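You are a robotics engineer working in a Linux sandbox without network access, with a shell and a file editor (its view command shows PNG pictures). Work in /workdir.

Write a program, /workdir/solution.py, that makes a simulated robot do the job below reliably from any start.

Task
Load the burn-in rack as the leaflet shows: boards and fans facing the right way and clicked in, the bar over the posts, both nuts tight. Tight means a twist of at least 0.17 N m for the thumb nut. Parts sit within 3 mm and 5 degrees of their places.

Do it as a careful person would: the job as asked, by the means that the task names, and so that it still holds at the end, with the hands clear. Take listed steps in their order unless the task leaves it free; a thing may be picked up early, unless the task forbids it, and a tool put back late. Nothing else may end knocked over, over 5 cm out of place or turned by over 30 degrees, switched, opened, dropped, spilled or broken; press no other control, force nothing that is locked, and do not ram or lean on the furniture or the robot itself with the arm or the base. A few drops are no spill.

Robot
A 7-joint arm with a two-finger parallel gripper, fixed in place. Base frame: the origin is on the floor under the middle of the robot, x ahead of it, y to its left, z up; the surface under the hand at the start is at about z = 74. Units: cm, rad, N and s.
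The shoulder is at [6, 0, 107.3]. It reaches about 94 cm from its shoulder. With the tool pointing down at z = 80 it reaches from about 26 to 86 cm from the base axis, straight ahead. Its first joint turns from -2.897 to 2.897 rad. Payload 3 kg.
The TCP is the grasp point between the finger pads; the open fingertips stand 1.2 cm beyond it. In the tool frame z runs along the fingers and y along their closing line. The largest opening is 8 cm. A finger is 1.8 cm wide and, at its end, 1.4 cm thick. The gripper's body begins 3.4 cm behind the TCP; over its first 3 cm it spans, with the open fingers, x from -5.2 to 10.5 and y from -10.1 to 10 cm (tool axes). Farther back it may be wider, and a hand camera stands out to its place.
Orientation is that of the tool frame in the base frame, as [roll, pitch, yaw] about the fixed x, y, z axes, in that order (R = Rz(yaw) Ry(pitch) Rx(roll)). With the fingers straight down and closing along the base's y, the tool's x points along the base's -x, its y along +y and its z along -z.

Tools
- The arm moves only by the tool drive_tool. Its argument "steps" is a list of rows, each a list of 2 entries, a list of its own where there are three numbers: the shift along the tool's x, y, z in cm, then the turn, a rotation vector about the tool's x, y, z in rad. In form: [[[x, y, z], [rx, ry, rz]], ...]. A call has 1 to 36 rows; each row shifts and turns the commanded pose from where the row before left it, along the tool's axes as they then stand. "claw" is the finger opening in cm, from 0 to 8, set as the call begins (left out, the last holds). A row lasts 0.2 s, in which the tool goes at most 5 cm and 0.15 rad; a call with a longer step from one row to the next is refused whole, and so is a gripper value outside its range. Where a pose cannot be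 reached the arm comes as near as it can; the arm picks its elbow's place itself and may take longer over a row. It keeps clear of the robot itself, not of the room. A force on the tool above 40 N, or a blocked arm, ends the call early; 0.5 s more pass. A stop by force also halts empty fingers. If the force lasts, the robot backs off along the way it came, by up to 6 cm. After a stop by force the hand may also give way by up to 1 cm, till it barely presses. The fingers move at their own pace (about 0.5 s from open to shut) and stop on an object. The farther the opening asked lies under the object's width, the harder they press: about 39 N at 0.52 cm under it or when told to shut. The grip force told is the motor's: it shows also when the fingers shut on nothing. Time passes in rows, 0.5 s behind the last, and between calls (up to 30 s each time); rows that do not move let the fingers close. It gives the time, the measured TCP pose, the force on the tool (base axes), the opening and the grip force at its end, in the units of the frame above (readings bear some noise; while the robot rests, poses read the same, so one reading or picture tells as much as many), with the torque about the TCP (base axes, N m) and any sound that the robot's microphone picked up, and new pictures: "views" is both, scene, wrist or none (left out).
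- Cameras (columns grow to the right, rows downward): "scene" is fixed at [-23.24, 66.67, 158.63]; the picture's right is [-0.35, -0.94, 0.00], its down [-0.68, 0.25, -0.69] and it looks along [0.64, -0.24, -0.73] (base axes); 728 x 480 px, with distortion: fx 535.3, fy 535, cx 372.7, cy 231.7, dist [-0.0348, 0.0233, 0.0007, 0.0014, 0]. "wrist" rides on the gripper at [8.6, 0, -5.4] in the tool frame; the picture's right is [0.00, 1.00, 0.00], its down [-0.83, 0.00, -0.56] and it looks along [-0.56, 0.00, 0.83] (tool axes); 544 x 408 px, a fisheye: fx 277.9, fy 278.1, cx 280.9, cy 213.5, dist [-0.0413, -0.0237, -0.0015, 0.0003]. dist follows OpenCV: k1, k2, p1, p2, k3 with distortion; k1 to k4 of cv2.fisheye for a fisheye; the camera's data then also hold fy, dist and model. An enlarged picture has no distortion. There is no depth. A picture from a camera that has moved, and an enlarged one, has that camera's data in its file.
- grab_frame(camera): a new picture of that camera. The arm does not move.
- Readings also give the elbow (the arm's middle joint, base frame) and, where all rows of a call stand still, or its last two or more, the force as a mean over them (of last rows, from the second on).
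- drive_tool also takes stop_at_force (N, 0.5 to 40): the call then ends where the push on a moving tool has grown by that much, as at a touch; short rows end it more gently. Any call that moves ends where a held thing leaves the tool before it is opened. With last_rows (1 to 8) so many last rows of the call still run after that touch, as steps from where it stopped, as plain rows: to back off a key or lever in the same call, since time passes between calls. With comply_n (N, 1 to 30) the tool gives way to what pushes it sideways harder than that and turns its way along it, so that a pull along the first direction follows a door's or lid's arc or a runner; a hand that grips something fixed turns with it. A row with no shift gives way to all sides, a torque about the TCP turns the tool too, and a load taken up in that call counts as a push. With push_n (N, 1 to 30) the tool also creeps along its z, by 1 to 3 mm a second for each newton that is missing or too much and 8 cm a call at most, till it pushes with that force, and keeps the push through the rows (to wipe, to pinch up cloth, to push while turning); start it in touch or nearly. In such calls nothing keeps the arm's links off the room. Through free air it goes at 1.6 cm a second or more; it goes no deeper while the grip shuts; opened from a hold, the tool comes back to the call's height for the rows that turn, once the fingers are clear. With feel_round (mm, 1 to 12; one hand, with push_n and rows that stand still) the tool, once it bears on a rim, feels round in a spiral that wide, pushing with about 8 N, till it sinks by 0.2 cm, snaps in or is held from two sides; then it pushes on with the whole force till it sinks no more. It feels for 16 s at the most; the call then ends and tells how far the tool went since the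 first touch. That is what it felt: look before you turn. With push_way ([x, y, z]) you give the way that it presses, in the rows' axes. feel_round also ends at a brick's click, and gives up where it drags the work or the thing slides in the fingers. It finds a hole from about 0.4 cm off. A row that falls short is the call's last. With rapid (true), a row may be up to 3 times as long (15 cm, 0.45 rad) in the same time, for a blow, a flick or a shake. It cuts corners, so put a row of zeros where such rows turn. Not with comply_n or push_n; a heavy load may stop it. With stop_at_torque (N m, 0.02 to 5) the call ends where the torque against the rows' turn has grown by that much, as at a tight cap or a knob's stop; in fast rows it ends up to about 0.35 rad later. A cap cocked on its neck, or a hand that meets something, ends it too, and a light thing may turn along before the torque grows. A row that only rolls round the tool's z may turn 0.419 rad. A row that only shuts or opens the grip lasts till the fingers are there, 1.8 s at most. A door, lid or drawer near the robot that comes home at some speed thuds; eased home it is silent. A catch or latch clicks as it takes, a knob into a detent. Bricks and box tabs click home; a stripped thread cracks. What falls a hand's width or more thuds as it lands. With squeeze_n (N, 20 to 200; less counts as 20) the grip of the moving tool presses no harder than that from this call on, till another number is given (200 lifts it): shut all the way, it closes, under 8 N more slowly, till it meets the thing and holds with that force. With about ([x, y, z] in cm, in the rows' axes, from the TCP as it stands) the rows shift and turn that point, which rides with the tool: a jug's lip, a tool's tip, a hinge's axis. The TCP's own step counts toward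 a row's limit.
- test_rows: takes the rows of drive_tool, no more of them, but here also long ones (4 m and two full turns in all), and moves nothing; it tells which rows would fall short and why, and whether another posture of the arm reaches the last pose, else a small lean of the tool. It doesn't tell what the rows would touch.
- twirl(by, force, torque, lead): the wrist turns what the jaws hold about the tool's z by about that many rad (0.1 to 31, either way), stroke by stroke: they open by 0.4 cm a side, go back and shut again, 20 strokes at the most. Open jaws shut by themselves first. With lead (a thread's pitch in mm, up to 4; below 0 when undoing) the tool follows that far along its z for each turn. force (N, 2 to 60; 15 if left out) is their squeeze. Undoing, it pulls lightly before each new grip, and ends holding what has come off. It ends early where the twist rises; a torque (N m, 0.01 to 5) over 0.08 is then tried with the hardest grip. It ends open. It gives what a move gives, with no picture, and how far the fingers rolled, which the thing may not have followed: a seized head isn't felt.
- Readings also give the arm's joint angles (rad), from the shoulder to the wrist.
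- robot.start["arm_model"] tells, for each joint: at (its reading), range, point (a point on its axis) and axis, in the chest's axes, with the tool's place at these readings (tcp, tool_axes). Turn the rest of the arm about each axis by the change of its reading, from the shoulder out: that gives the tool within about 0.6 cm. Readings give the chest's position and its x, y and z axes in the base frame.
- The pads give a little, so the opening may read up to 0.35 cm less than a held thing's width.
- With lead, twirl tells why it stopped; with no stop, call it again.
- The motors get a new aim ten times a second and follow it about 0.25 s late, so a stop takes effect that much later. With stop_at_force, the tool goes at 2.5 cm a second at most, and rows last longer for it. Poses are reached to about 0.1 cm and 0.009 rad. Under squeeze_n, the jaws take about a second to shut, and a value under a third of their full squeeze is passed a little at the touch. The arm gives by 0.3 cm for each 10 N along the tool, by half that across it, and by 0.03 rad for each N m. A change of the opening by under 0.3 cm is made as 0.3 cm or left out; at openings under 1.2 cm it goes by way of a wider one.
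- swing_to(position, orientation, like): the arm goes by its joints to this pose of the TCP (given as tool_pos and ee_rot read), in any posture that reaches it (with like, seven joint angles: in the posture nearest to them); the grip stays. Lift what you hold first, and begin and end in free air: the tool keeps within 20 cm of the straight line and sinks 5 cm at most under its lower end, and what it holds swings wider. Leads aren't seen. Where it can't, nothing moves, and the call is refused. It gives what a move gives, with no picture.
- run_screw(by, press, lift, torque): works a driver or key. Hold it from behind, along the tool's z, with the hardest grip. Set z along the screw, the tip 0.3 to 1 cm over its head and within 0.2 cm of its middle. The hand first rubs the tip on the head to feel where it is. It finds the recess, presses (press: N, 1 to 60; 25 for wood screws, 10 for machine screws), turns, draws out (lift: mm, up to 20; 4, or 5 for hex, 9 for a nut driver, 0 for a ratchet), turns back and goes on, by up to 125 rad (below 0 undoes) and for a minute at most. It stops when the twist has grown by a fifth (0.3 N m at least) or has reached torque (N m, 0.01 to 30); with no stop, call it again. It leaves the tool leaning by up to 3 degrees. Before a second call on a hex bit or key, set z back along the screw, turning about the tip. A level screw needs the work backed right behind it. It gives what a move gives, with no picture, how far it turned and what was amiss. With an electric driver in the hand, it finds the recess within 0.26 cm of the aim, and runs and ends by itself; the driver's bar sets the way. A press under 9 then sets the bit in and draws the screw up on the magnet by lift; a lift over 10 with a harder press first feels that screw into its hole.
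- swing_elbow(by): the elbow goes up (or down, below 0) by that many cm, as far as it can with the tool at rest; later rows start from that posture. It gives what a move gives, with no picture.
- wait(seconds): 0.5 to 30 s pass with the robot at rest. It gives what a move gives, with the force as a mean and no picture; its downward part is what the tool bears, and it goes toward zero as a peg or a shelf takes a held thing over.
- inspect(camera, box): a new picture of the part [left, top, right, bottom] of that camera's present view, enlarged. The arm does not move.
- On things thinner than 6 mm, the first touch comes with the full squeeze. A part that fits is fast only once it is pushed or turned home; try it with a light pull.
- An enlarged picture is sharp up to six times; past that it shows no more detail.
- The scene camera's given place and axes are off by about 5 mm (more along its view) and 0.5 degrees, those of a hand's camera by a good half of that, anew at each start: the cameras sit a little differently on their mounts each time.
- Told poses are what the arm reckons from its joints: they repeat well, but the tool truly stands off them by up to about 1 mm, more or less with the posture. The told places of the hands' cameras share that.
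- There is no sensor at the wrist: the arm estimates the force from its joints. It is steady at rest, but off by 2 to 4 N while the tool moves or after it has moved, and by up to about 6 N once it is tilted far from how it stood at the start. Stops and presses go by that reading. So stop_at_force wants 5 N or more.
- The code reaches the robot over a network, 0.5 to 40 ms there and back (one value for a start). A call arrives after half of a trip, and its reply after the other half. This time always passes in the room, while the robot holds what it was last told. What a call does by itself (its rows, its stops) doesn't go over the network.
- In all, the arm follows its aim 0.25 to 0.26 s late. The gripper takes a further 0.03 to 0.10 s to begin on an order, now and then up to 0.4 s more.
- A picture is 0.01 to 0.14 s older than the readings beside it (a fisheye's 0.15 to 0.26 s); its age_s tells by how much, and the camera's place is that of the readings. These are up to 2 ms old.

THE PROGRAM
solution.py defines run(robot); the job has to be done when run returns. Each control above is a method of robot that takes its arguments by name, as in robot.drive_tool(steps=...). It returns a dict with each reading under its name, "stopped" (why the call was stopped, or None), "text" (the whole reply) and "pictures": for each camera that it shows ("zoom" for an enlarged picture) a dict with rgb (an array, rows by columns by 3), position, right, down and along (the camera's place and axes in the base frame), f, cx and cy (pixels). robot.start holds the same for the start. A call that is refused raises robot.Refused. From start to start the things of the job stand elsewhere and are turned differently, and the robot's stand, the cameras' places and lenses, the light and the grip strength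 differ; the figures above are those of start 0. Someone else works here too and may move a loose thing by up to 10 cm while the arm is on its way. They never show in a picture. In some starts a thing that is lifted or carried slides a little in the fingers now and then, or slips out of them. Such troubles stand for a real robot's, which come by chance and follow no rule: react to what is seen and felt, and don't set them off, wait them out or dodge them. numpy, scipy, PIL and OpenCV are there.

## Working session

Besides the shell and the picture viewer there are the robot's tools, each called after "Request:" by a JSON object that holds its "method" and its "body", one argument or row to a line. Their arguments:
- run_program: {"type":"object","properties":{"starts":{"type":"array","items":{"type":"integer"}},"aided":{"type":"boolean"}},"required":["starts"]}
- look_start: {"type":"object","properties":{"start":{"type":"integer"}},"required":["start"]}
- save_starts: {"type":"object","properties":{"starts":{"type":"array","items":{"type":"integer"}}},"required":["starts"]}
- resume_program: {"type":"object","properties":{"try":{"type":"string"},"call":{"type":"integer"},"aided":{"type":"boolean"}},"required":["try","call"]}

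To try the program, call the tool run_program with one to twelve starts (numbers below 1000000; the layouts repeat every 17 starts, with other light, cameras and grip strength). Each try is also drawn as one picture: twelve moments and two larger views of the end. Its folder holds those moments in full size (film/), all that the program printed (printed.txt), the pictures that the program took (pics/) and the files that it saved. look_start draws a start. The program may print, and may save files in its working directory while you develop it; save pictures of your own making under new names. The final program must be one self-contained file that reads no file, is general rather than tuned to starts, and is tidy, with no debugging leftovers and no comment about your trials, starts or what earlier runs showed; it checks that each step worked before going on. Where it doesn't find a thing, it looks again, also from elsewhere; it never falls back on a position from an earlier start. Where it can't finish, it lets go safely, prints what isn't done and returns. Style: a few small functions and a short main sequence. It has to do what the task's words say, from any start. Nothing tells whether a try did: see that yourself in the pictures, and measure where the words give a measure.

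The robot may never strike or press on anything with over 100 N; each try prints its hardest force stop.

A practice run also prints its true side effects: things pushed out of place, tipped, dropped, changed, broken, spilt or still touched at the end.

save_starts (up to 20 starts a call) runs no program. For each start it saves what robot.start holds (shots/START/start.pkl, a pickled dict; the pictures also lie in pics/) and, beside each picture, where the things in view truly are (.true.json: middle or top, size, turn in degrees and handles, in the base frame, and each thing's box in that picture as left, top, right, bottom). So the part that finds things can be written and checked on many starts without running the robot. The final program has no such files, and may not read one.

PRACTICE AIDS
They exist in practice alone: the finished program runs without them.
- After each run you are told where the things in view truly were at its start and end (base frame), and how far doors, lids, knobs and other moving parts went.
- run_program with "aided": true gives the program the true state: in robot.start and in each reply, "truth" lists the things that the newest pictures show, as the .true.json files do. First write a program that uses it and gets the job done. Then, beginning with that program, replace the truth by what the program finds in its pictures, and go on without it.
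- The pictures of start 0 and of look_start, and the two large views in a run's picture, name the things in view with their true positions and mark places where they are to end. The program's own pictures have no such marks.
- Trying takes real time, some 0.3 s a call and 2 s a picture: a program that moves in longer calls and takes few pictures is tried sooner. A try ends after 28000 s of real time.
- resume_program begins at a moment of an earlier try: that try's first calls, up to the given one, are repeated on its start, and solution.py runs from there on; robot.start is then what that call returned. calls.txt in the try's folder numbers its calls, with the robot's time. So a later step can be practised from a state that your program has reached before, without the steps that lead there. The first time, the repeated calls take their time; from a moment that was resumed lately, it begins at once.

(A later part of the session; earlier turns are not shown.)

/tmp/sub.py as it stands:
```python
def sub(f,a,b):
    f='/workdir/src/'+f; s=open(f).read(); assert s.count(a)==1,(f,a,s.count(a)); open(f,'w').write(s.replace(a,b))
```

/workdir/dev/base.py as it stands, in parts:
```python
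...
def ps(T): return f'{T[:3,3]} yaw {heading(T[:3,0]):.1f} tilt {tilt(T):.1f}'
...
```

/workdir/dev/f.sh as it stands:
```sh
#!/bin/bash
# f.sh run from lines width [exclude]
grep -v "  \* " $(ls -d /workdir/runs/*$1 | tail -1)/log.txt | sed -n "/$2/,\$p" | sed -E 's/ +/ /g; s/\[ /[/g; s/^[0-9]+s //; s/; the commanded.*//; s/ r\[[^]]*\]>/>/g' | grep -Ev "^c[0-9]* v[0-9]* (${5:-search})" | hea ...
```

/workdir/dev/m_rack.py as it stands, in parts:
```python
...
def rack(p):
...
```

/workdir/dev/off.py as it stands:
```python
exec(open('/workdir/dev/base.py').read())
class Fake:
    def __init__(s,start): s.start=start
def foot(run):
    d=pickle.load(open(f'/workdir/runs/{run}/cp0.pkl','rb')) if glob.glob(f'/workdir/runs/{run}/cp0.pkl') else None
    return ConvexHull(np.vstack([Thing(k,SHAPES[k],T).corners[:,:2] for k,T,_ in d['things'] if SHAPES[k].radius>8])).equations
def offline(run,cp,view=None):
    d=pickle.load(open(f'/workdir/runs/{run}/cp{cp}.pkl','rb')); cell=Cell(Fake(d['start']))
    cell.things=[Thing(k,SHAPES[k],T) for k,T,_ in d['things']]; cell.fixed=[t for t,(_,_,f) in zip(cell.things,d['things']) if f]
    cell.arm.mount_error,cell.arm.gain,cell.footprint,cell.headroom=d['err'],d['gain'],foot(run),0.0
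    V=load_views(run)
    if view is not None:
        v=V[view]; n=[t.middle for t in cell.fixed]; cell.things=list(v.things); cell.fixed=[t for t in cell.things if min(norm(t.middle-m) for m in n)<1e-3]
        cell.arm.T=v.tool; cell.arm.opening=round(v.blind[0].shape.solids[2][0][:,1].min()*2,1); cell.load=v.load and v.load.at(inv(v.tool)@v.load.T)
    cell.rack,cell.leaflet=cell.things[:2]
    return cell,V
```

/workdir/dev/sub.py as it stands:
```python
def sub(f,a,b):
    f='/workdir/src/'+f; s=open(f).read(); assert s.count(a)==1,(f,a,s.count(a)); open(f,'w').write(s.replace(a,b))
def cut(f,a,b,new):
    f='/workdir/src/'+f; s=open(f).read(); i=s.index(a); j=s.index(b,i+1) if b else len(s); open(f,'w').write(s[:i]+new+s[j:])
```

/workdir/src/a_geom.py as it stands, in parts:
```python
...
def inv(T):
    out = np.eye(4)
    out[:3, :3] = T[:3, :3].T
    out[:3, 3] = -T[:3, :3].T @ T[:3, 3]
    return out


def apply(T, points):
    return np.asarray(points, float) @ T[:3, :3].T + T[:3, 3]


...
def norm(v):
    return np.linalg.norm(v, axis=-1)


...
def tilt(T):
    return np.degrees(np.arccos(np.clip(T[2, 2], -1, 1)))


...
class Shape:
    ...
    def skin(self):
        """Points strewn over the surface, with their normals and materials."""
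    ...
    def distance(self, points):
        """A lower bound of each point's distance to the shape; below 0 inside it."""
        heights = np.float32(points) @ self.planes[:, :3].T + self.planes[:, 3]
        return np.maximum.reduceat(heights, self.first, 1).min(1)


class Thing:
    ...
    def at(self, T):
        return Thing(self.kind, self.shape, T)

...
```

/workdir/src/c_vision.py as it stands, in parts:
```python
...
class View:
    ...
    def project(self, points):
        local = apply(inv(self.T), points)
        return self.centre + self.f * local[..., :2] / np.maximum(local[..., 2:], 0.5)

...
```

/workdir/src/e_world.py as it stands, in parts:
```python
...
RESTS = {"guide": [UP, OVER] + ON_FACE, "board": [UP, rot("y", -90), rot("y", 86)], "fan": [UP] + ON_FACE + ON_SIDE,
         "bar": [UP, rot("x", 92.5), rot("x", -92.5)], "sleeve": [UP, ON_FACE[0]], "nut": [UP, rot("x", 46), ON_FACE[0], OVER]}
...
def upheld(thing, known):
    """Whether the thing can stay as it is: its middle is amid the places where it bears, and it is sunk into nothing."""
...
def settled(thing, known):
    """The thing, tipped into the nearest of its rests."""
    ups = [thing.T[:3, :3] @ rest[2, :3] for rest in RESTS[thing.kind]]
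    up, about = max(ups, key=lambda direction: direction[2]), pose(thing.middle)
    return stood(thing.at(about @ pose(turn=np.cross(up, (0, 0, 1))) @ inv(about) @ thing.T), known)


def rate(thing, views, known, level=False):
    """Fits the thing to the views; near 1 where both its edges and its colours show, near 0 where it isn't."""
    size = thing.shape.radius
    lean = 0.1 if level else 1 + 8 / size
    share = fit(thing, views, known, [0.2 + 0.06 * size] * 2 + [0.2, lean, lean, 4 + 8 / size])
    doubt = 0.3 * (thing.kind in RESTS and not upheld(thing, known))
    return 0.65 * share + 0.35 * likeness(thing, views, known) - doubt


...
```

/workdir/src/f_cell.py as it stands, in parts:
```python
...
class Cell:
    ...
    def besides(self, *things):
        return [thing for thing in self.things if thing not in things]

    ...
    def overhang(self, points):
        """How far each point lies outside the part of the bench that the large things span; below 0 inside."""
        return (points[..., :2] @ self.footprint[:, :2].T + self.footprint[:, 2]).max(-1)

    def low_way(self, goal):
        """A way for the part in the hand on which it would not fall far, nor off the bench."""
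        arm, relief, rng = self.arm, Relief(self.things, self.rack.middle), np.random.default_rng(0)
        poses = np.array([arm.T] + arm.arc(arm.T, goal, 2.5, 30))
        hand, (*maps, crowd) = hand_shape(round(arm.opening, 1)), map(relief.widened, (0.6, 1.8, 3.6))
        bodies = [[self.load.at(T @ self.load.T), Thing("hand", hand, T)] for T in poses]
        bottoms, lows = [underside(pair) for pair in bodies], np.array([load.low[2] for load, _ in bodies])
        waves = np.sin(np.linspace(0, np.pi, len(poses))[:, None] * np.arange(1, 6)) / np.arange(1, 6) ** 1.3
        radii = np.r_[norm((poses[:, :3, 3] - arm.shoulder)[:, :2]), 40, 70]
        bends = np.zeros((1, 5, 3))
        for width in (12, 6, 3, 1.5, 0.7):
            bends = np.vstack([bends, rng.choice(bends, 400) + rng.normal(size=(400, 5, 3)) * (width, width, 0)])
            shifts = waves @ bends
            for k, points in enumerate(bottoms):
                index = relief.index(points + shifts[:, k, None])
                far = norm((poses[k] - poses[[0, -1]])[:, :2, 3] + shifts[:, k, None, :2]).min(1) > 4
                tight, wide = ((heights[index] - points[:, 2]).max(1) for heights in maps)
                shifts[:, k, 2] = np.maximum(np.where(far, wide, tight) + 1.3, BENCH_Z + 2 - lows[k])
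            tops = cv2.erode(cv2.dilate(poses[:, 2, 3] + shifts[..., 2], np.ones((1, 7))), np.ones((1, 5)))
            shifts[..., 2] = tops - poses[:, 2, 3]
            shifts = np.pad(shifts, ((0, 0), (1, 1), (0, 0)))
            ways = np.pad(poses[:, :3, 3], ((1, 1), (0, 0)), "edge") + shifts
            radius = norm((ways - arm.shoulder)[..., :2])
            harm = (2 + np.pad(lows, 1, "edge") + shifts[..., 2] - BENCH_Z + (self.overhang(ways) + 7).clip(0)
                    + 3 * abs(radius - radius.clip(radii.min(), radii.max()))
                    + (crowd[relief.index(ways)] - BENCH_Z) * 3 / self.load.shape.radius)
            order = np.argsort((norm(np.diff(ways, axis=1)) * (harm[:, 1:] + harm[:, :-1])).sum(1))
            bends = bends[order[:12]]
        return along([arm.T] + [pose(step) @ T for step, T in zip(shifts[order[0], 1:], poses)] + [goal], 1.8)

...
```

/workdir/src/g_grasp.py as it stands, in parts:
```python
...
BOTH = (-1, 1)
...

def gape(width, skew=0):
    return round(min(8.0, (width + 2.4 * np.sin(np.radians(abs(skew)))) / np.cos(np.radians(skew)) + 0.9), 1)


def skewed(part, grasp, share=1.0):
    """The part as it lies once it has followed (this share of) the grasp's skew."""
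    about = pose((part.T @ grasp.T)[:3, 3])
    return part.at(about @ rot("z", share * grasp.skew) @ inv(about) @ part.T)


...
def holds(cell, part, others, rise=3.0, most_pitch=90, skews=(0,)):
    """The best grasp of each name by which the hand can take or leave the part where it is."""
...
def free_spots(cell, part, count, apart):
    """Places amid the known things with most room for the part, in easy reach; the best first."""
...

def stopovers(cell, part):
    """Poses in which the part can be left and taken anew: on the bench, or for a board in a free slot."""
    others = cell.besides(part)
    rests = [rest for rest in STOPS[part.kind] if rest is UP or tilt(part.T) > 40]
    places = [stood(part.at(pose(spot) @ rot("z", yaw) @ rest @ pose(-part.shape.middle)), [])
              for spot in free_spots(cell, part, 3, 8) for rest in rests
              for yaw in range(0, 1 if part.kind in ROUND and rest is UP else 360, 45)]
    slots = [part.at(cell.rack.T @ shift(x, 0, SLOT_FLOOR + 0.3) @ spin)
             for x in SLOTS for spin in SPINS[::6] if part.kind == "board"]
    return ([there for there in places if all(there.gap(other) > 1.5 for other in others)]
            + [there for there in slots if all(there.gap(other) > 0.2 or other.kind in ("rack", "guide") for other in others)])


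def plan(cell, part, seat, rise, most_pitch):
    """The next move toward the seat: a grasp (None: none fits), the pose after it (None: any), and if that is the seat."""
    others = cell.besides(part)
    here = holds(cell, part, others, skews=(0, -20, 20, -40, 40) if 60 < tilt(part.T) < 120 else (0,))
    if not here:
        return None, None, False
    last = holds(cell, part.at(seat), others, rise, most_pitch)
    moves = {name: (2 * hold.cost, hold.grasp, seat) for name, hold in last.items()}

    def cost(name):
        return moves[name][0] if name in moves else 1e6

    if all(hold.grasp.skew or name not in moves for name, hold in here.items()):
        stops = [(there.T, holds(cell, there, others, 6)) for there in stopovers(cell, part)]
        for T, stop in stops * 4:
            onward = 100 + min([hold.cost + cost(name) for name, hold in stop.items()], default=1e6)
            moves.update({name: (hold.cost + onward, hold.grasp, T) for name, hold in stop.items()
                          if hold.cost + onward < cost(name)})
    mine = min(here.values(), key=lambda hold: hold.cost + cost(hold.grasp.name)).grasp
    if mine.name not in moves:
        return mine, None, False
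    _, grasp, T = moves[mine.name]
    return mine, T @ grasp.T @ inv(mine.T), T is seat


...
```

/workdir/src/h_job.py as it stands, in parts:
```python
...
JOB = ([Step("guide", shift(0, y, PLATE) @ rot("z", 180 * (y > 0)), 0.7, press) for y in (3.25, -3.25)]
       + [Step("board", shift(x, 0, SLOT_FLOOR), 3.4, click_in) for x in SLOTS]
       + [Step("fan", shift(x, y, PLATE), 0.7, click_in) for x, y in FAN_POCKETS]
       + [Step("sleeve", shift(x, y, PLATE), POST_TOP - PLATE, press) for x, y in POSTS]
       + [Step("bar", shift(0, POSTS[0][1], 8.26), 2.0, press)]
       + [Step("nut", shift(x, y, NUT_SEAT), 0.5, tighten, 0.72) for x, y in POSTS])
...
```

View /workdir/v/a.png

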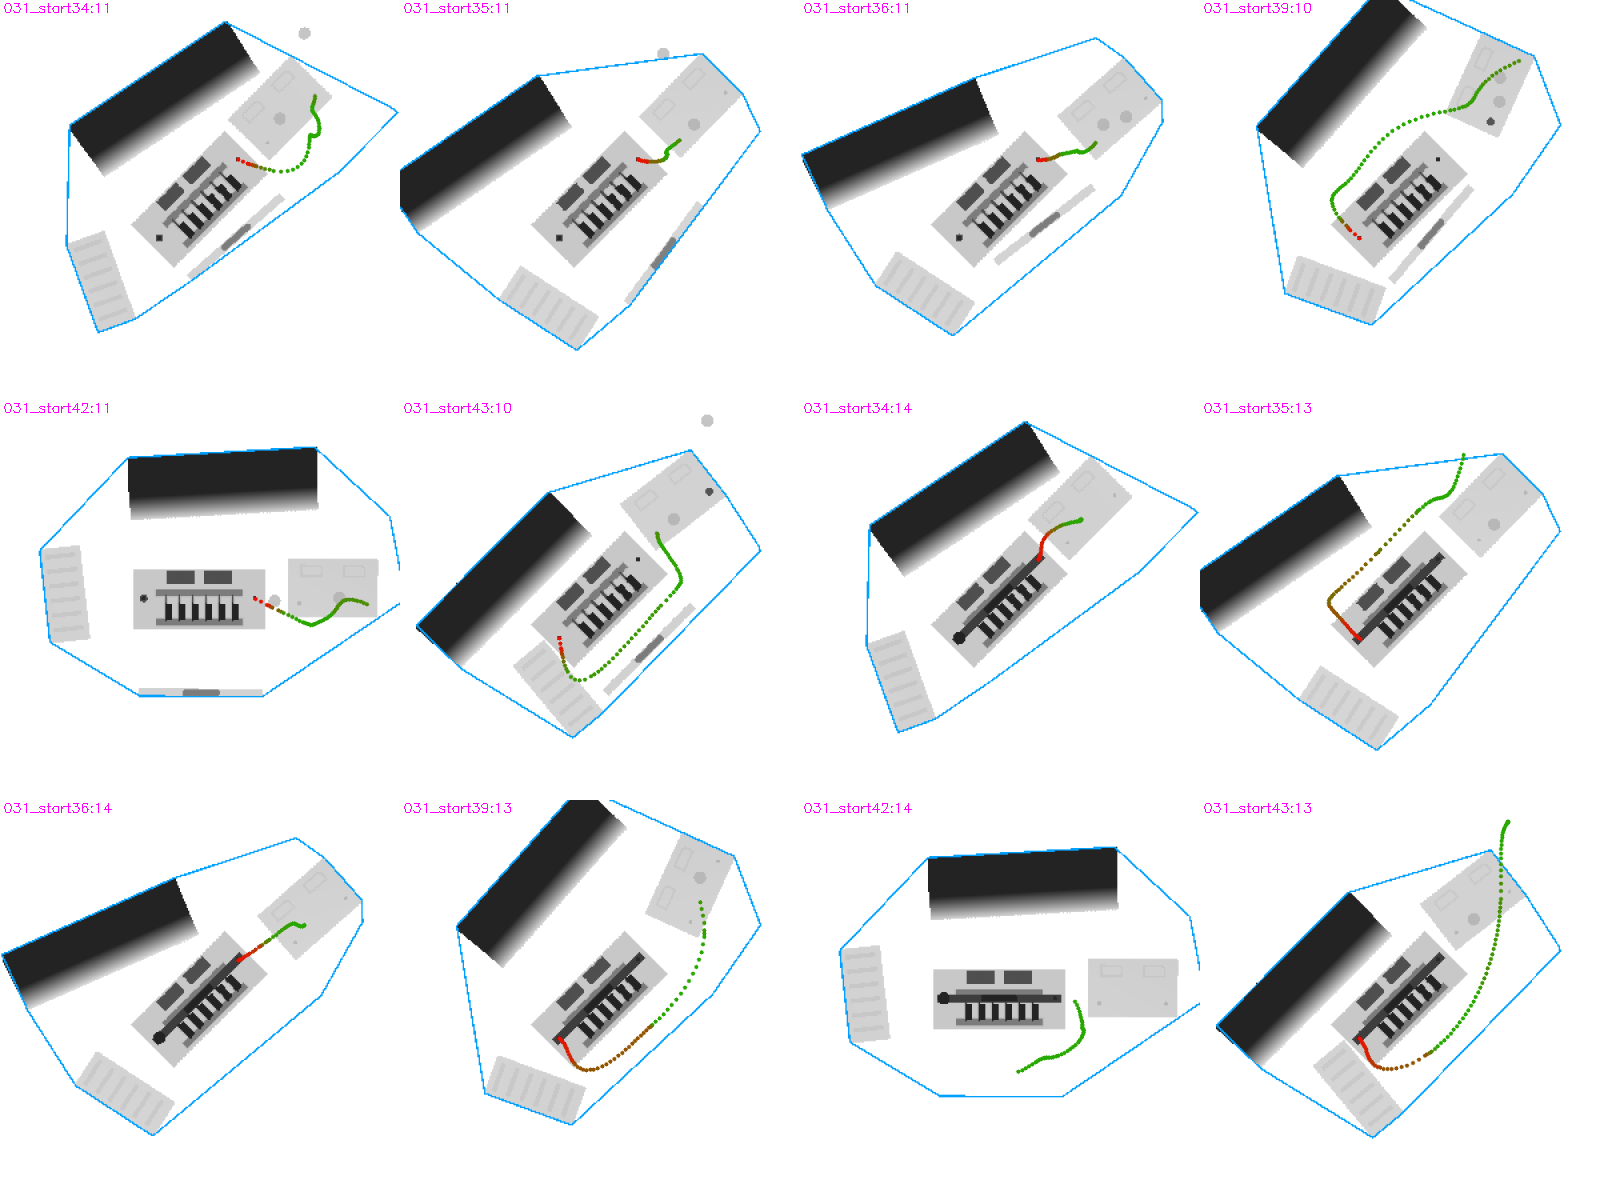

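```bash
cd /workdir; sed -i 's|- BENCH_Z) \* 3 / self.load.shape.radius)|- BENCH_Z) * 7 / self.load.shape.radius)|' src/f_cell.py; python3 dev/t25.py 032_start51:10 032_start52:10 032_start53:10 032_start55:10 032_start57:10 032_start58:10 032_start61:10 032_start62:10 032_start64:10 031_start34:10 031_start35:10 031_start37:10 | cut -c1-150; dev/f.sh 032_start65 "===== guide 1" 45 200 "joints|swing_elbow|aim|load|hover|stopped in row"
```

```text
032_start51:10 sleeve True True 64 1.7s 4 3 3 2 2 2 2 2 2 2 2 2 2 2 3 3 3 3 4 8 12 12
032_start52:10 sleeve True True 69 1.6s 4 4 4 2 2 2 2 2 2 2 3 3 3 3 3 3 3 3 3 3 5 9 12
032_start53:10 sleeve True True 76 2.0s 4 4 4 3 2 2 2 2 2 2 2 2 2 2 3 3 3 3 3 3 3 3 4 6 10 12
032_start55:10 sleeve True True 71 2.1s 3 3 3 2 2 2 2 2 2 2 2 2 2 2 2 2 2 2 3 3 5 6 10 12
032_start57:10 sleeve True True 72 1.8s 4 2 2 2 2 2 2 2 2 2 2 2 2 2 2 2 2 2 2 2 3 5 9 12
032_start58:10 sleeve True True 62 1.8s 4 2 2 2 2 2 2 2 2 2 3 3 3 3 3 3 3 4 6 10 12
032_start61:10 sleeve True True 75 1.8s 3 3 2 2 2 2 2 2 2 3 4 6 6 6 6 5 4 3 3 3 3 3 5 9 12
032_start62:10 sleeve True True 63 2.0s 4 2 2 2 2 3 3 3 3 2 2 2 2 2 2 2 2 3 5 9 12
032_start64:10 sleeve True True 71 2.7s 4 4 4 4 4 4 3 3 3 3 2 2 2 2 2 2 2 2 2 3 3 6 10 12
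031_start34:10 sleeve True True 56 1.6s 4 2 2 2 2 2 2 2 2 2 2 3 3 3 3 3 6 10 12
031_start35:10 sleeve True True 80 1.5s 4 4 2 2 2 2 2 2 2 2 2 2 2 2 2 3 3 3 3 3 3 3 3 3 6 10 12
031_start37:10 sleeve True True 56 1.8s 4 3 3 3 2 2 2 2 2 2 2 2 2 2 2 3 6 10 12
c402 v94 ===== guide 1
c415 v98 search guide [0.10@89,33/77 0.02@82,34/115 -0.01@88,30/64 -0.08@86,33/77 -0.29@84,27/100]
c415 v98 size_up guide<[79.07 20.59 76.07] yaw 115.2 tilt 0.0> [-0.35 -0.37 -0.35 -0.34 -0.63 -0.36 -0.63 -0.33 -0.28] [3.37 1.99 0.01]
c425 v101 search guide [0.51@53,46/179 0.48@53,46/180 0.45@90,49/0 0.43@53,46/0 0.41@90,49/180]
c425 v101 surveyed [guide<[53.32 46.25 77.45] yaw -44.4 tilt 179.1>] missing []
c437 v105 search guide [0.04@65,55/110 0.03@63,50/25 0.01@64,54/129 -0.03@65,45/151 -0.06@69,60/43]
c437 v105 size_up guide<[53.51 46.34 77.44] yaw 135.2 tilt 178.0> [0.59 0.64 0.63 0.64 0.60 0.61 0.62 0.66 0.63] [0.19 0.09 -0.01]
c437 v105 plan guide (17, -1, 0) 0 False <[44. 36. 78.2]> lean 1.99 0.00
c460 v107 INJECT guide at [-0.86 -7.02 5.51]
c460 v107 TROUBLE injected
c476 v110 search guide [0.73@46,40/180 -0.16@50,43/3]
c476 v110 surveyed [guide<[45.78 39.91 76.09] yaw 130.4 tilt 179.9>] missing []
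c482 v112 size_up guide<[45.77 39.92 76.03] yaw 130.4 tilt 0.0> [0.62 0.88 0.61 0.79 0.93] [-0.01 0. -0.06]
c482 v112 plan guide (0, -1, 0) 0 True <[48.97 41.76 75.35]> lean 0.05 0.01
c521 v116 lowered <[-0.01 0. -0.02]> [0.8 -0.5 1.4]
c528 v118 sits guide [0.99 0.89 0.94 0.84] [-0. 0. -0.06] [-0.21 0.39 -0. ]
c528 v118 ===== board 2
c535 v120 size_up board<[29.52 55.76 79.41] yaw -104.5 tilt 3.6> [0.82] [-0.06 -0. 0.09]
c535 v120 plan board (0, -1, 0) 0 True <[45.92 49.34 76.19]> lean 3.64 0.01
c577 v126 lowered <[-0.02 0.04 0.13]> [0. -0.7 0.7]
c580 v127 pressed 15 <[45.2 48.71 84.45]> [-2.8 -4.2 14.6]
c581 v127 pressed 20 <[45.18 48.65 84.39]> [-5.7 -7.5 20.1]
c585 v128 sits board [0.82] [-0. -0.01 0.01] [-0.04 0.1 -0.1 ]
c585 v128 ===== board 3
c592 v130 size_up board<[30.37 58.96 79.37] yaw -104.5 tilt 3.6> [0.83] [-0.03 -0. 0.07]
c592 v130 plan board (0, -1, 0) 0 True <[48.05 47.23 76.19]> lean 3.60 0.01
c633 v136 lowered <[0.01 0.01 0.12]> [-0.1 0.8 0.7]
c636 v137 pressed 15 <[47.26 46.68 84.39]> [-3.2 -2.7 13.6]
c637 v137 pressed 20 <[47.26 46.58 84.28]> [-3.9 -5.1 18.2]
c641 v138 sits board [0.88] [0. -0.01 0.01] [0.03 0.08 0.22]
c641 v138 ===== board 4
c647 v140 size_up board<[31.26 62.15 79.36] yaw -104.4 tilt 3.6> [0.84] [0.05 -0.01 0.09]
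c647 v140 plan board (0, -1, 0) 0 True <[50.19 45.12 76.19]> lean 3.64 0.01
c669 v142 INJECT board at [-21.78 -4.47 7.36]
c669 v142 TROUBLE injected
c681 v145 search board [0.96@30,53/97 0.37@31,55/93 0.10@32,56/2 0.00@51,45/0 0.00@51,45/0]
c681 v145 surveyed [board<[29.58 53.33 75.25] yaw 76.7 tilt 97.4>] missing []
c687 v147 size_up board<[29.57 53.39 75.22] yaw 77.1 tilt 96.8> [0.92] [-0.01 0.06 -0.04]
c687 v147 plan board (4, -1, 35) 0 False <[64. 28.63 74.77]> lean 17.14 6.00
c719 v152 size_up board<[64.07 24.01 74.51] yaw -89.0 tilt 85.9> [0.90] [0.07 0.01 0.01]
c719 v152 plan board (1, 1, -35) 0 False <[56.58 38.79 76.49]> lean 50.88 35.01
c756 v158 lowered <[0.04 0.09 -0.18]> [1. 1.9 1.5]
c767 v161 size_up board<[56.11 39.2 80.93] yaw 136.0 tilt 0.2> [0.87] [-0.05 -0.02 -0.16]
c767 v161 plan board (0, -1, 0) 0 True <[50.19 45.12 76.19]> lean 0.17 0.01
c808 v167 lowered <[0.02 -0.03 0.11]> [0.3 0.3 -0.9]
```

View /workdir/v/a.png

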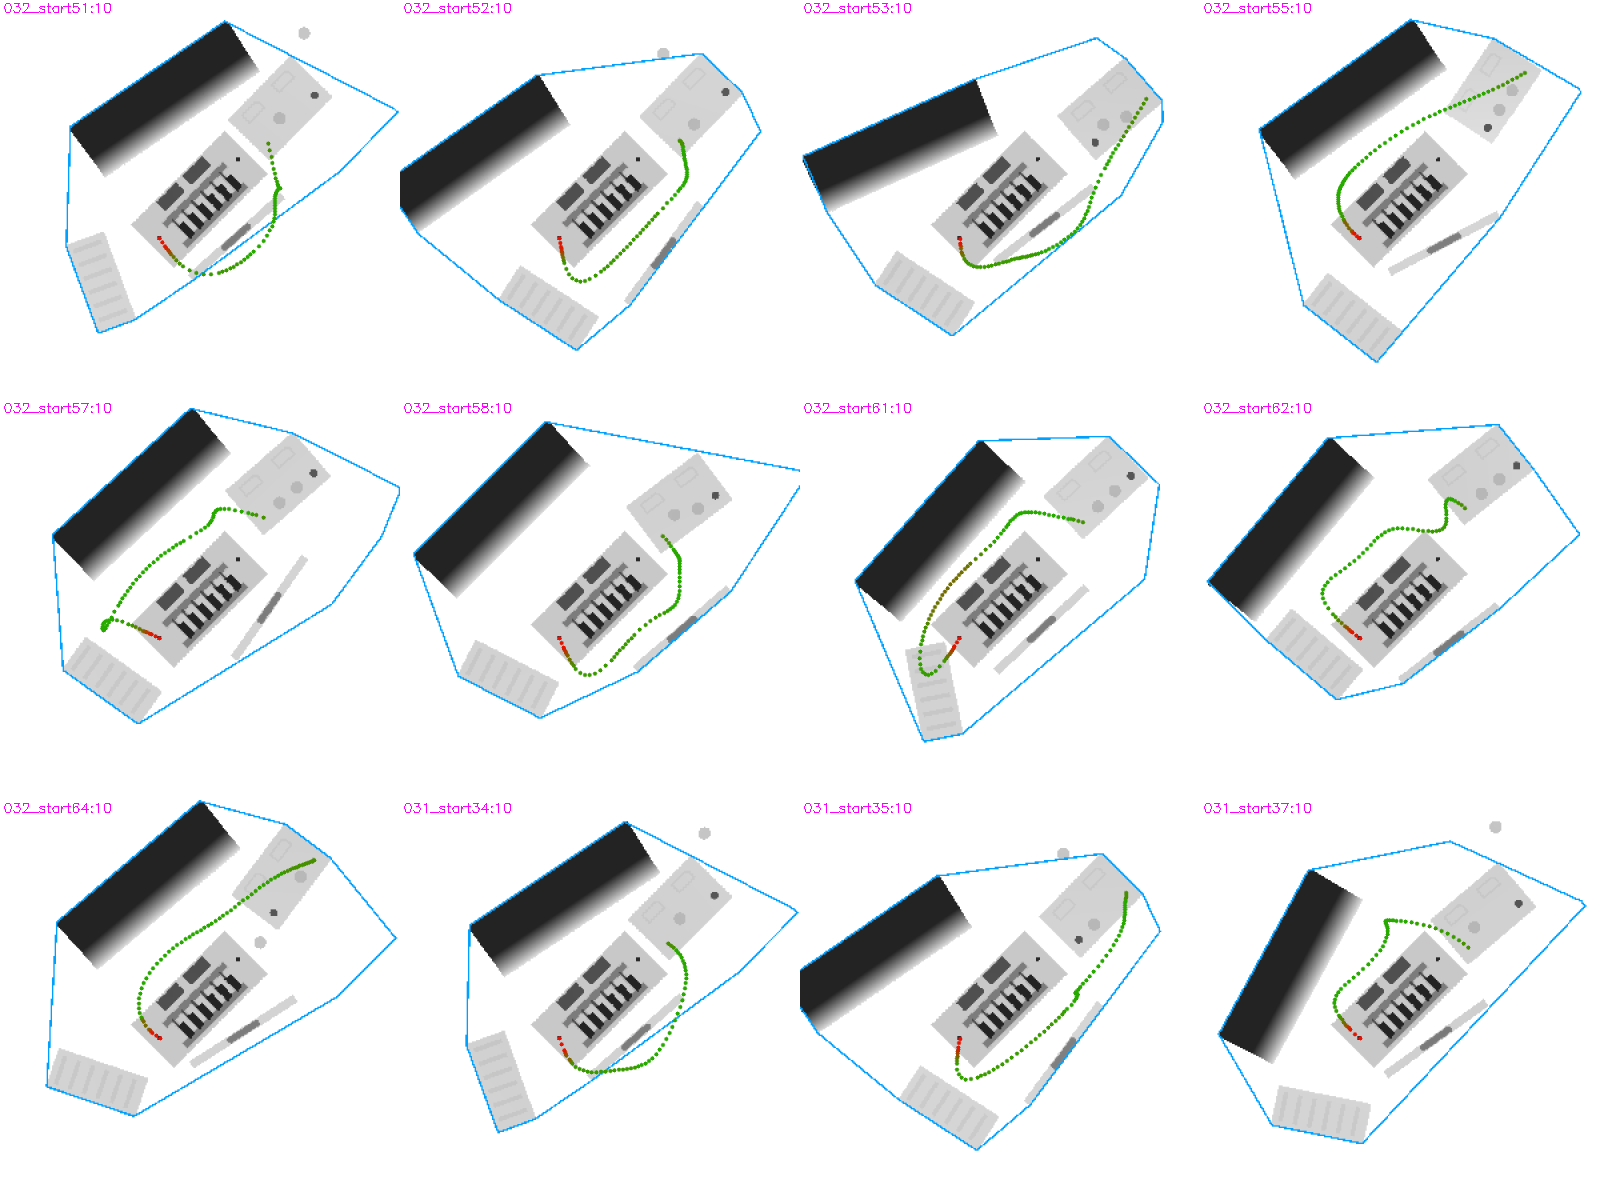

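```bash
cd /workdir; dev/f.sh 032_start65 "===== guide 0" 48 190 "joints|swing_elbow|aim|stopped in row"; echo; for r in runs/0{26,27,28,29,30,31,32}_*; do grep -H -A8 -E "plan guide \([0-9]+, -?1, -?[0-9]+\) -?[0-9]+ False <\[ *[0-9.-]+ +[0-9.-]+ +83" $r/log.txt 2>/dev/null | grep -E "plan guide|size_up" | head -3 | cut -c6-210; done
```

```text
c92 v29 ===== guide 0
c98 v31 size_up guide<[58.93 23.24 76.1 ] yaw -41.2 tilt 0.0> [0.92 0.80 0.85 0.77 0.97] [0.01 -0.07 -0.27]
c98 v31 plan guide (0, 1, 0) 0 True <[53.54 46.38 75.35]> lean 0.03 0.01
c106 v32 hover 1.00 <[0.01 0.02 -0.02]>
c119 v33 load [0.97] <[0.02 0.16 0.05]>
c122 v33 INJECT guide at [9.6 -9.28 5.82]
c122 v33 TROUBLE injected
c136 v36 search guide [0.75@50,30/94 0.75@50,30/94 0.64@50,30/89 0.64@50,30/89 0.56@50,30/88 0.56@50,30/88]
c136 v36 surveyed [guide<[50.39 30.39 75.63] yaw -161.0 tilt 94.5>] missing []
c143 v38 size_up guide<[50.4 30.42 75.7 ] yaw 19.1 tilt 79.2> [0.86 0.71 0.91 0.69] [0. 0.04 0.07]
c143 v38 plan guide (11, 1, 35) 0 False <[50. 28.1 83.5]> lean 31.91 55.00
c148 v39 hover 1.00 <[0.02 -0.01 -0.01]>
c160 v40 load [0.98] <[0.06 0.04 0.03]>
c167 v41 load [0.91] <[0.31 -0.05 0. ]>
c187 v45 search guide [-0.38@34,14/61 -0.38@41,8/56 -0.38@34,11/171 -0.38@38,17/27 -0.38@41,17/141]
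c187 v45 size_up guide<[52.13 26.32 83.43] yaw -177.9 tilt 90.0> [-0.32 -0.33 -0.32 -0.33 -0.32 -0.33 -0.62 -0.34] [2.13 0.32 -0.07]
c199 v48 search guide [0.57@80,24/180 0.57@80,24/180 0.57@80,24/180 0.57@80,24/180 0.55@80,24/0 0.55@80,24/0]
c199 v48 surveyed [guide<[79.53 24.23 76.83] yaw 169.6 tilt 179.8>] missing []
c212 v52 search guide [-0.11@83,38/92 -0.38@78,7/154 -0.38@75,12/82 -0.38@83,32/37 -0.38@73,13/130]
c212 v52 size_up guide<[78.56 22.92 76.84] yaw 165.7 tilt 180.0> [-0.25 -0.27 -0.26 -0.58 -0.57 -0.57 -0.58 -0.28 -0.20] [-0.96 -1.32 0.01]
c224 v55 search guide [0.04@83,47/87 0.02@87,51/66 0.00@54,46/0 0.00@46,40/90 0.00@46,40/90]
c244 v61 search guide [0.26@90,48/92 0.22@93,45/108 0.14@88,51/91 0.00@78,54/90 0.00@78,54/90]
c284 v73 search guide [0.64@76,19/1 0.64@76,19/1 0.64@76,19/180 0.64@76,19/180 0.61@76,19/0 0.61@76,19/0]
c284 v73 surveyed [guide<[75.7 18.58 76.1 ] yaw -51.5 tilt 0.6>] missing []
c303 v77 search guide [0.60@76,19/180 0.60@76,19/180 0.59@76,19/0 0.59@76,19/0 0.57@76,19/0 0.57@76,19/0]
c303 v77 size_up guide<[75.71 18.61 76.07] yaw 128.4 tilt 0.1> [0.58 0.61 0.56 0.61 0.61 0.58 0.60 0.56 0.60 0.60 0.04] [0.02 0.04 -0.02]
c303 v77 plan guide (2, 1, 0) 0 True <[53.54 46.38 75.35]> lean 0.11 0.01
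c307 v78 hover 0.98 <[-0.01 -0.01 -0. ]>
c319 v79 load [0.72 0.68] <[0.05 -0.13 -0.01]>
c323 v80 load [0.67 0.63] <[0.01 -0.14 0.02]>
c330 v81 load [0.67 0.63] <[-0.04 -0.15 0.07]>
c336 v81 lowered <[0.09 -0.01 -0.1 ]> [0.1 0.5 -0.5]
c338 v82 load [0.67 0.64] <[-0.12 -0.15 0.07]>
c343 v83 sits guide [0.87 0.89 0.91 0.94] [0.01 -0.01 0.01] [0.02 -0.07 -179.97]
c354 v86 sits guide [0.56 0.75 0.63 0.87] [0.03 -0.01 0.02] [0.04 -0.68 179.99]
c361 v88 size_up guide<[53.58 46.38 77.44] yaw -44.6 tilt 0.0> [0.69 0.82 0.74 0.91 0.96] [0.04 0.01 -0.01]
c361 v88 plan guide (0, 1, 0) 0 True <[53.54 46.38 75.35]> lean 0.05 0.01
c365 v89 hover 1.00 <[0.04 0.05 -0.01]>
c376 v90 load [0.90] <[0.12 0.18 -0.06]>
c382 v91 load [0.85] <[0.16 -0.1 -0.06]>
c389 v92 load [0.91] <[0.15 -0.12 -0.05]>
c395 v92 lowered <[0.02 0.02 -0.03]> [0.7 -0.2 0.8]
c397 v93 load [0.95] <[0.18 -0.13 -0.05]>
c402 v94 sits guide [0.97 0.87 0.92 0.82] [-0.01 0.03 -0.1 ] [0.01 -0.51 0.02]
c402 v94 ===== guide 1
c415 v98 search guide [0.10@89,33/77 0.02@82,34/115 -0.01@88,30/64 -0.08@86,33/77 -0.29@84,27/100]
c415 v98 size_up guide<[79.07 20.59 76.07] yaw 115.2 tilt 0.0> [-0.35 -0.37 -0.35 -0.34 -0.63 -0.36 -0.63 -0.33 -0.28] [3.37 1.99 0.01]
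c425 v101 search guide [0.51@53,46/179 0.48@53,46/180 0.45@90,49/0 0.43@53,46/0 0.41@90,49/180]

030_start21/log.txt:590s c130 v31 plan guide (9, 1, 0) 0 False <[54.  12.1 83.5] r[ 69.28 -69.28  69.28]> lean 44.97 45.00
030_start21/log.txt-623s c165 v36 size_up guide<[53.91 10.02 83.51] yaw 94.9 tilt 89.9> [0.96 0.80] [-0.09  0.02  0.01]
030_start21/log.txt-719s c165 v36 plan guide (0, 1, 35) 0 False <[64.  8. 74.] r[ -0.   0. 135.]> lean 54.88 35.00
030_start23/log.txt:908s c122 v32 plan guide (11, 1, 45) 0 False <[64.   0.1 83.5] r[ 69.28 -69.28  69.28]> lean 40.96 45.00
030_start23/log.txt:1097s c163 v39 plan guide (12, -1, 45) 0 False <[51.9  8.  83.5] r[127.28  -0.   127.28]> lean 39.80 45.00
030_start23/log.txt-1132s c196 v44 size_up guide<[54.07  8.04 83.54] yaw -56.8 tilt 90.0> [0.95 0.90] [0.07 0.04 0.04]
030_start33/log.txt:890s c160 v43 plan guide (8, 1, 0) 0 False <[18.52 57.48 83.5 ] r[ 35.18  84.92 -35.18]> lean 45.03 45.00
030_start33/log.txt-931s c195 v48 size_up guide<[19.91 55.96 83.61] yaw 144.5 tilt 90.1> [0.88 0.85] [-0.09 -0.04  0.11]
030_start33/log.txt-1053s c195 v48 plan guide (0, -1, 35) 0 False <[20. 56. 74.] r[  0.  -0. 135.]> lean 55.12 35.00
032_start51/log.txt:950s c197 v43 plan guide (7, -1, 7) 0 False <[60.52 17.48 83.5 ] r[ 35.18  84.92 -35.18]> lean 51.91 38.00
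032_start51/log.txt-1016s c235 v48 size_up guide<[62.04 15.95 83.54] yaw 1.1 tilt 89.9> [0.95 0.80 0.94 0.80] [ 0.04 -0.05  0.04]
032_start51/log.txt-1205s c235 v48 plan guide (0, -1, 35) 0 False <[56. 22. 74.] r[  0.  -0. -45.]> lean 54.89 35.00
032_start52/log.txt:976s c186 v39 plan guide (11, 1, 35) 0 False <[56.  18.1 83.5] r[ 69.28 -69.28  69.28]> lean 34.98 55.00
032_start52/log.txt-1037s c221 v44 size_up guide<[55.96 16.1  83.55] yaw -91.2 tilt 90.0> [0.97 0.82 0.96 0.81] [-0.04  0.1   0.05]
032_start52/log.txt-1201s c221 v44 plan guide (0, 1, 35) 0 False <[48. 22. 74.] r[ -0.   0. -90.]> lean 55.05 35.00
032_start62/log.txt:769s c146 v34 plan guide (10, -1, 7) 0 False <[64.52  5.48 83.5 ] r[100.84 -41.77 100.84]> lean 52.05 38.00
032_start62/log.txt-832s c177 v39 size_up guide<[65.94  4.09 83.59] yaw -127.9 tilt 90.0> [0.94 0.85 0.90 0.84] [-0.06  0.09  0.09]
032_start62/log.txt-1063s c177 v39 plan guide (0, 1, 35) 0 False <[58.  8. 74.] r[-0.  0. 45.]> lean 55.01 35.00
032_start65/log.txt:1058s c143 v38 plan guide (11, 1, 35) 0 False <[50.  28.1 83.5] r[ 69.28 -69.28  69.28]> lean 31.91 55.00
032_start66/log.txt:1357s c238 v50 plan guide (10, -1, 7) 0 False <[58.52 15.48 83.5 ] r[100.84 -41.77 100.84]> lean 52.02 38.00
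032_start66/log.txt-1413s c275 v55 size_up guide<[60.02 14.02 83.51] yaw 108.7 tilt 89.9> [0.96 0.90 0.91 0.87] [0.02 0.02 0.01]
032_start67/log.txt:842s c179 v37 plan guide (8, 1, -7) 0 False <[18.52 57.48 83.5 ] r[ 35.18  84.92 -35.18]> lean 38.03 52.00
```

```bash
cd /workdir; cat > /tmp/e.py <<'E'
exec(open('/workdir/dev/sub.py').read())
sub('e_world.py','''def rate(thing, views, known, level=False):
    """Fits the thing to the views; near 1 where both its edges and its colours show, near 0 where it isn't."""
''','''def coincide(thing, other):
    return (other.shape.distance(apply(inv(other.T) @ thing.T, thing.shape.skin[0])) < 0.3).mean() > 0.65


def rate(thing, views, known, level=False):
    """Fits the thing to the views; near 1 where both its edges and its colours show, near 0 where it isn't."""
''')
sub('e_world.py','''    doubt = 0.3 * (thing.kind in RESTS and not upheld(thing, known))
''','''    doubt = 0.3 * (thing.kind in RESTS and not upheld(thing, known))
    doubt += any(coincide(thing, other) for other in known if other.kind == thing.kind)
''')
sub('g_grasp.py','''def plan(cell,''','''def peril(cell, part):
    """How far the part would reach beyond the known bench if it fell over."""
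    return cell.overhang(part.middle + np.outer(BOTH, (part.high - part.low)[2] * part.T[:3, 1])).clip(0).max()


def plan(cell,''')
sub('g_grasp.py','''        stops = [(there.T, holds(cell, there, others, 6)) for there in stopovers(cell, part)]
        for T, stop in stops * 4:
            onward = 100 + min(''','''        stops = [(there.T, 100 + 5 * peril(cell, there), holds(cell, there, others, 6)) for there in stopovers(cell, part)]
        for T, price, stop in stops * 4:
            onward = price + min(''')
E
python3 /tmp/e.py; for s in 62 64 65; do echo "--- $s"; dev/f.sh 032_start$s "===== bar" 26 170 "joints|swing_elbow|aim|stopped in row|hover|search"; done
```

```text
--- 62
c1153 v217 ===== bar 12
c1160 v219 size_up bar<[38.83 23.7 76.86] yaw 127.6 tilt 0.1> [0.73 0.77] [-0.05 0.01 0.02]
c1160 v219 plan bar (1, 1, 0) 0 True <[48.94 35.09 82.26]> lean 0.07 0.03
c1179 v221 load [0.74 0.72] <[-0.07 0.01 0.02]>
c1183 v221 INJECT bar at [1.23 -2.84 15.46]
c1183 v221 TROUBLE injected
c1199 v225 size_up bar<[66.8 12.05 75.17] yaw 103.2 tilt 82.7> [-0.38 0.71 -0.35 0.71] [6.7 -0.06 -3.61]
c1199 v225 plan bar (2, -1, 25) 0 False <[64. 0.77 74.22]> lean 12.68 54.00
c1213 v227 load [0.78] <[-0.07 -0.06 0.05]>
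c1220 v228 load [0.81] <[-0.15 -0.02 -0.11]>
c1237 v232 size_up bar<[63.27 5.79 74.77] yaw 6.5 tilt 92.4> [0.02 0.66 -0.22 0.66 0.71] [-0.73 5.79 -2.14]
c1237 v232 plan bar (2, 1, 7) 0 False <[55.45 7.45 74.22]> lean 54.45 22.00
c1254 v234 load [0.81] <[-0.08 0.04 0.06]>
c1260 v235 load [0.72 0.71] <[0.09 0.1 0.17]>
c1276 v239 size_up bar<[55.71 7.83 76.91] yaw -43.8 tilt 16.0> [-0.25 -0.55] [-0.29 -0.17 -0. ]
c1346 v260 surveyed [] missing [bar]
c1357 v263 surveyed [bar<[74.64 13.9 75.6 ] yaw -26.4 tilt 93.8>] missing []
c1372 v267 size_up bar<[71.97 11.91 75.49] yaw -31.6 tilt 92.5> [-0.14 -0.11 -0.03] [-2.68 -2. -0.11]
c1405 v276 shifted magazine<[36.32 54.05 74.72] yaw -130.3 tilt 0.5> magazine<[35.97 53.96 74.8 ] yaw -129.8 tilt 0.7> 0.64
c1447 v288 surveyed [] missing [bar]
c1518 v309 surveyed [] missing [bar]
c1518 v309 TROUBLE a bar was not found
c1518 v309 Traceback (most recent call last):
 File "solution.py", line 1795, in run
 install(cell, to_do[0])
 ~~~~~~~^^^^^^^^^^^^^^^^
--- 64
c1319 v238 ===== bar 12
c1327 v240 size_up bar<[48.66 31.8 76.74] yaw 122.8 tilt 0.0> [0.73 0.79] [0.01 -0.02 -0.04]
c1327 v240 plan bar (1, 1, 0) 0 True <[56.08 41.92 82.26]> lean 0.03 0.01
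c1346 v242 load [0.85] <[-0.06 0.01 -0.09]>
c1350 v242 INJECT bar at [0.48 -1.85 15.48]
c1350 v242 TROUBLE injected
c1368 v246 size_up bar<[60.22 18.87 76.74] yaw -104.8 tilt 0.0> [-0.52 -0.55 -0.50] [-3.82 2.79 -1.07]
c1379 v249 shifted nut<[68.7 28.07 74.76] yaw 0.1 tilt 2.2> nut<[70.1 27.84 74.8 ] yaw -0.4 tilt 1.6> 0.91
c1440 v267 surveyed [] missing [bar]
c1450 v270 surveyed [bar<[60.74 33.72 76.1 ] yaw 6.4 tilt 92.8>] missing []
c1466 v274 size_up bar<[60. 35.17 76.41] yaw -2.1 tilt 84.5> [-0.48 -0.48] [-0.75 1.45 0.31]
c1478 v277 gone holder<[83.47 23.27 75.2 ] yaw -36.9 tilt 0.3> 0.24
c1497 v283 gone nut<[83.49 18.95 75.51] yaw -0.2 tilt 1.0> 0.26
c1537 v295 surveyed [holder<[83.47 23.3 75.15] yaw -36.5 tilt 0.6> nut<[83.5 18.98 75.54] yaw -0.3 tilt 1.7>] missing [bar]
c1546 v298 surveyed [bar<[49.77 24.16 77.48] yaw 76.8 tilt 130.8>] missing []
c1546 v298 TROUBLE a bar was not found
c1546 v298 Traceback (most recent call last):
 File "solution.py", line 1795, in run
 install(cell, to_do[0])
 ~~~~~~~^^^^^^^^^^^^^^^^
 File "solution.py", line 1875, in install
 try: _install(cell, step)
 ~~~~~~~~^^^^^^^^^^^^
 File "solution.py", line 1769, in install
 if move_on(cell, step):
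 ~~~~~~~^^^^^^^^^^^^
--- 65
c1433 v277 ===== bar 12
c1449 v281 size_up bar<[34.09 42.5 74.66] yaw 126.9 tilt 92.5> [0.04 0.72 -0.16 0.72 0.77] [3.15 3.74 -2.09]
c1449 v281 plan bar (2, 1, -45) 0 False None lean 2.46 False
c1469 v283 load [0.92] <[-0.04 -0.01 -0.06]>
c1469 v283 TROUBLE the bar cannot be turned upright
c1479 v285 size_up bar<[34.11 42.03 74.64] yaw 127.0 tilt 92.5> [0.72 0.76] [-0.05 0.01 -0.03]
c1479 v285 plan bar (2, 1, -45) 0 False None lean 2.47 False
c1498 v287 load [0.91] <[-0.03 -0. -0.04]>
c1498 v287 TROUBLE the bar cannot be turned upright
c1510 v289 size_up bar<[34.02 42.04 74.63] yaw 127.0 tilt 92.5> [0.72 0.77] [-0.04 -0.02 -0.05]
c1510 v289 plan bar (2, 1, -35) 0 False None lean 12.46 False
c1525 v291 load [0.89] <[-0.02 -0.01 -0.01]>
c1525 v291 TROUBLE the bar cannot be turned upright
c1537 v293 size_up bar<[33.93 41.95 74.65] yaw 127.1 tilt 92.5> [0.73 0.77] [-0.05 -0.04 -0.02]
c1537 v293 plan bar (2, 1, -35) 0 False None lean 12.47 False
c1550 v295 load [0.89] <[-0.1 0. -0. ]>
c1550 v295 TROUBLE the bar cannot be turned upright
c1562 v297 size_up bar<[33.96 41.93 74.62] yaw 127.1 tilt 92.5> [0.73 0.77] [-0.05 -0.04 -0.03]
c1562 v297 plan bar (2, 1, -45) 0 False None lean 2.47 False
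c1579 v299 load [0.92] <[-0.05 -0. -0.05]>
c1579 v299 TROUBLE the bar cannot be turned upright
c1591 v301 size_up bar<[34.07 42.08 74.65] yaw 127.1 tilt 92.5> [0.71 0.76] [-0.01 -0.03 -0.03]
c1591 v301 plan bar (2, 1, -45) 0 False None lean 2.47 False
c1609 v303 load [0.92] <[-0.03 -0.01 0. ]>
c1609 v303 TROUBLE the bar cannot be turned upright
c1619 v305 size_up bar<[33.92 41.9 74.63] yaw 127.1 tilt 92.5> [0.73 0.77] [-0.04 -0.02 -0.08]
```

```bash
cd /workdir; cat > /tmp/e.py <<'E'
exec(open('/workdir/dev/sub.py').read())
cut('g_grasp.py','def gape(','def skewed','''def gape(width, skew=0):
    """The opening that clears a part of this width; for the widest, the full one."""
    opening = (width + 2.4 * np.sin(np.radians(abs(skew)))) / np.cos(np.radians(skew)) + 0.9
    return 8.0 if opening > 7.5 else round(opening, 1)


''')
sub('g_grasp.py','def stopovers(cell, part):','def stopovers(cell, part, count):')
sub('g_grasp.py','for spot in free_spots(cell, part, 3, 8) for rest in rests','for spot in free_spots(cell, part, count, 8) for rest in rests')
sub('g_grasp.py','''    if all(hold.grasp.skew or name not in moves for name, hold in here.items()):
        stops = [(there.T, 100 + 5 * peril(cell, there), holds(cell, there, others, 6)) for there in stopovers(cell, part)]
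''','''    for count in (3, 10):
        if any(name in moves and (count > 3 or not hold.grasp.skew) for name, hold in here.items()):
            break
        stops = [(there.T, 100 + 5 * peril(cell, there), holds(cell, there, others, 6))
                 for there in stopovers(cell, part, count)]
''')
E
python3 /tmp/e.py; cat > dev/t32.py <<'E'
exec(open('/workdir/dev/off.py').read())
# plan replays: run:cp:view  (the part as known just after that view)
for a in sys.argv[1:]:
    run,cp,vi=a.split(':'); cell,V=offline(run,int(cp),int(vi)); step=JOB[int(cp)]; cell.load=None; v=V[int(vi)-1]
    part=min((t for t in cell.besides(*cell.fixed) if t.kind==step.kind),key=lambda t:norm(v.project(t.middle)-v.size/2))
    for _ in range(4):
        t0=time.time(); g,place,final=plan(cell,part,cell.rack.T@step.seat,step.run+step.entry+2,0 if step.run else 25)
        print(a,ps(part.T),'->',g and g.name,place is not None and ps(place),final,place is not None and round(peril(cell,part.at(place)),1),f'{time.time()-t0:.0f}s',flush=True)
        if final or place is None: break
        part.T=place; part.T=settled(part,[]).T if tilt(place)<30 else place
E
(python3 dev/t32.py 032_start65:12:281 032_start62:12:225 > /tmp/o1.txt &  python3 dev/t32.py 032_start65:0:38 032_start51:0:43 032_start67:0:37 > /tmp/o2.txt; wait); cat /tmp/o1.txt /tmp/o2.txt
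```

```text
032_start65:12:281 [31.85 40.82 74.78] yaw 126.9 tilt 92.5 -> (2, 1, -45) [26.   43.2  74.83] yaw 180.0 tilt 92.5 False 0.0 93s
032_start65:12:281 [26.   43.2  74.83] yaw 180.0 tilt 92.5 -> (2, 1, 7) [26.55 46.55 74.22] yaw -45.0 tilt 16.0 False 3.7 27s
032_start65:12:281 [26.01 46.01 74.  ] yaw -45.0 tilt 0.2 -> (0, -1, 0) [52.73 45.56 82.25] yaw -44.7 tilt 0.0 True 0.0 2s
032_start62:12:225 [64.1  11.42 74.81] yaw 103.2 tilt 82.7 -> (2, -1, 25) [54.55  7.45 74.22] yaw -135.0 tilt 16.0 False 0.0 32s
032_start62:12:225 [54.01  7.99 74.  ] yaw -135.0 tilt 0.2 -> (0, -1, 0) [48.94 35.09 82.26] yaw -44.8 tilt 0.0 True 0.0 1s
032_start65:0:38 [51.1  28.48 75.31] yaw 19.1 tilt 79.2 -> (11, 1, 35) [50.  28.1 83.5] yaw 88.0 tilt 90.0 False 7.4 32s
032_start65:0:38 [50.  28.1 83.5] yaw 88.0 tilt 90.0 -> (0, 1, 35) [46. 34. 74.] yaw 135.0 tilt 0.0 False 0.0 31s
032_start65:0:38 [46. 34. 74.] yaw 135.0 tilt 0.0 -> (0, 1, 0) [53.54 46.38 75.35] yaw 135.3 tilt 0.0 True 0.0 2s
032_start51:0:43 [61.53 24.04 74.62] yaw 131.6 tilt 90.0 -> (7, -1, 7) [48.52 26.52 83.5 ] yaw 53.5 tilt 90.0 False 0.0 46s
032_start51:0:43 [48.52 26.52 83.5 ] yaw 53.5 tilt 90.0 -> (3, -1, 45) [54. 24. 74.] yaw -45.0 tilt 0.0 False 0.3 46s
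032_start51:0:43 [54. 24. 74.] yaw -45.0 tilt 0.0 -> (0, 1, 0) [46.27 53.51 75.36] yaw 135.0 tilt 0.0 True 0.0 2s
032_start67:0:37 [40.22 41.19 74.61] yaw -60.0 tilt 90.0 -> (8, 1, -7) [54.  24.1 83.5] yaw -104.0 tilt 90.0 False 8.9 38s
032_start67:0:37 [54.  24.1 83.5] yaw -104.0 tilt 90.0 -> (0, -1, 35) [54. 22. 74.] yaw 90.0 tilt 0.0 False 0.0 34s
032_start67:0:37 [54. 22. 74.] yaw 90.0 tilt 0.0 -> (0, 1, 0) [46.51 53.31 75.36] yaw 134.9 tilt 0.0 True 0.0 2s
```

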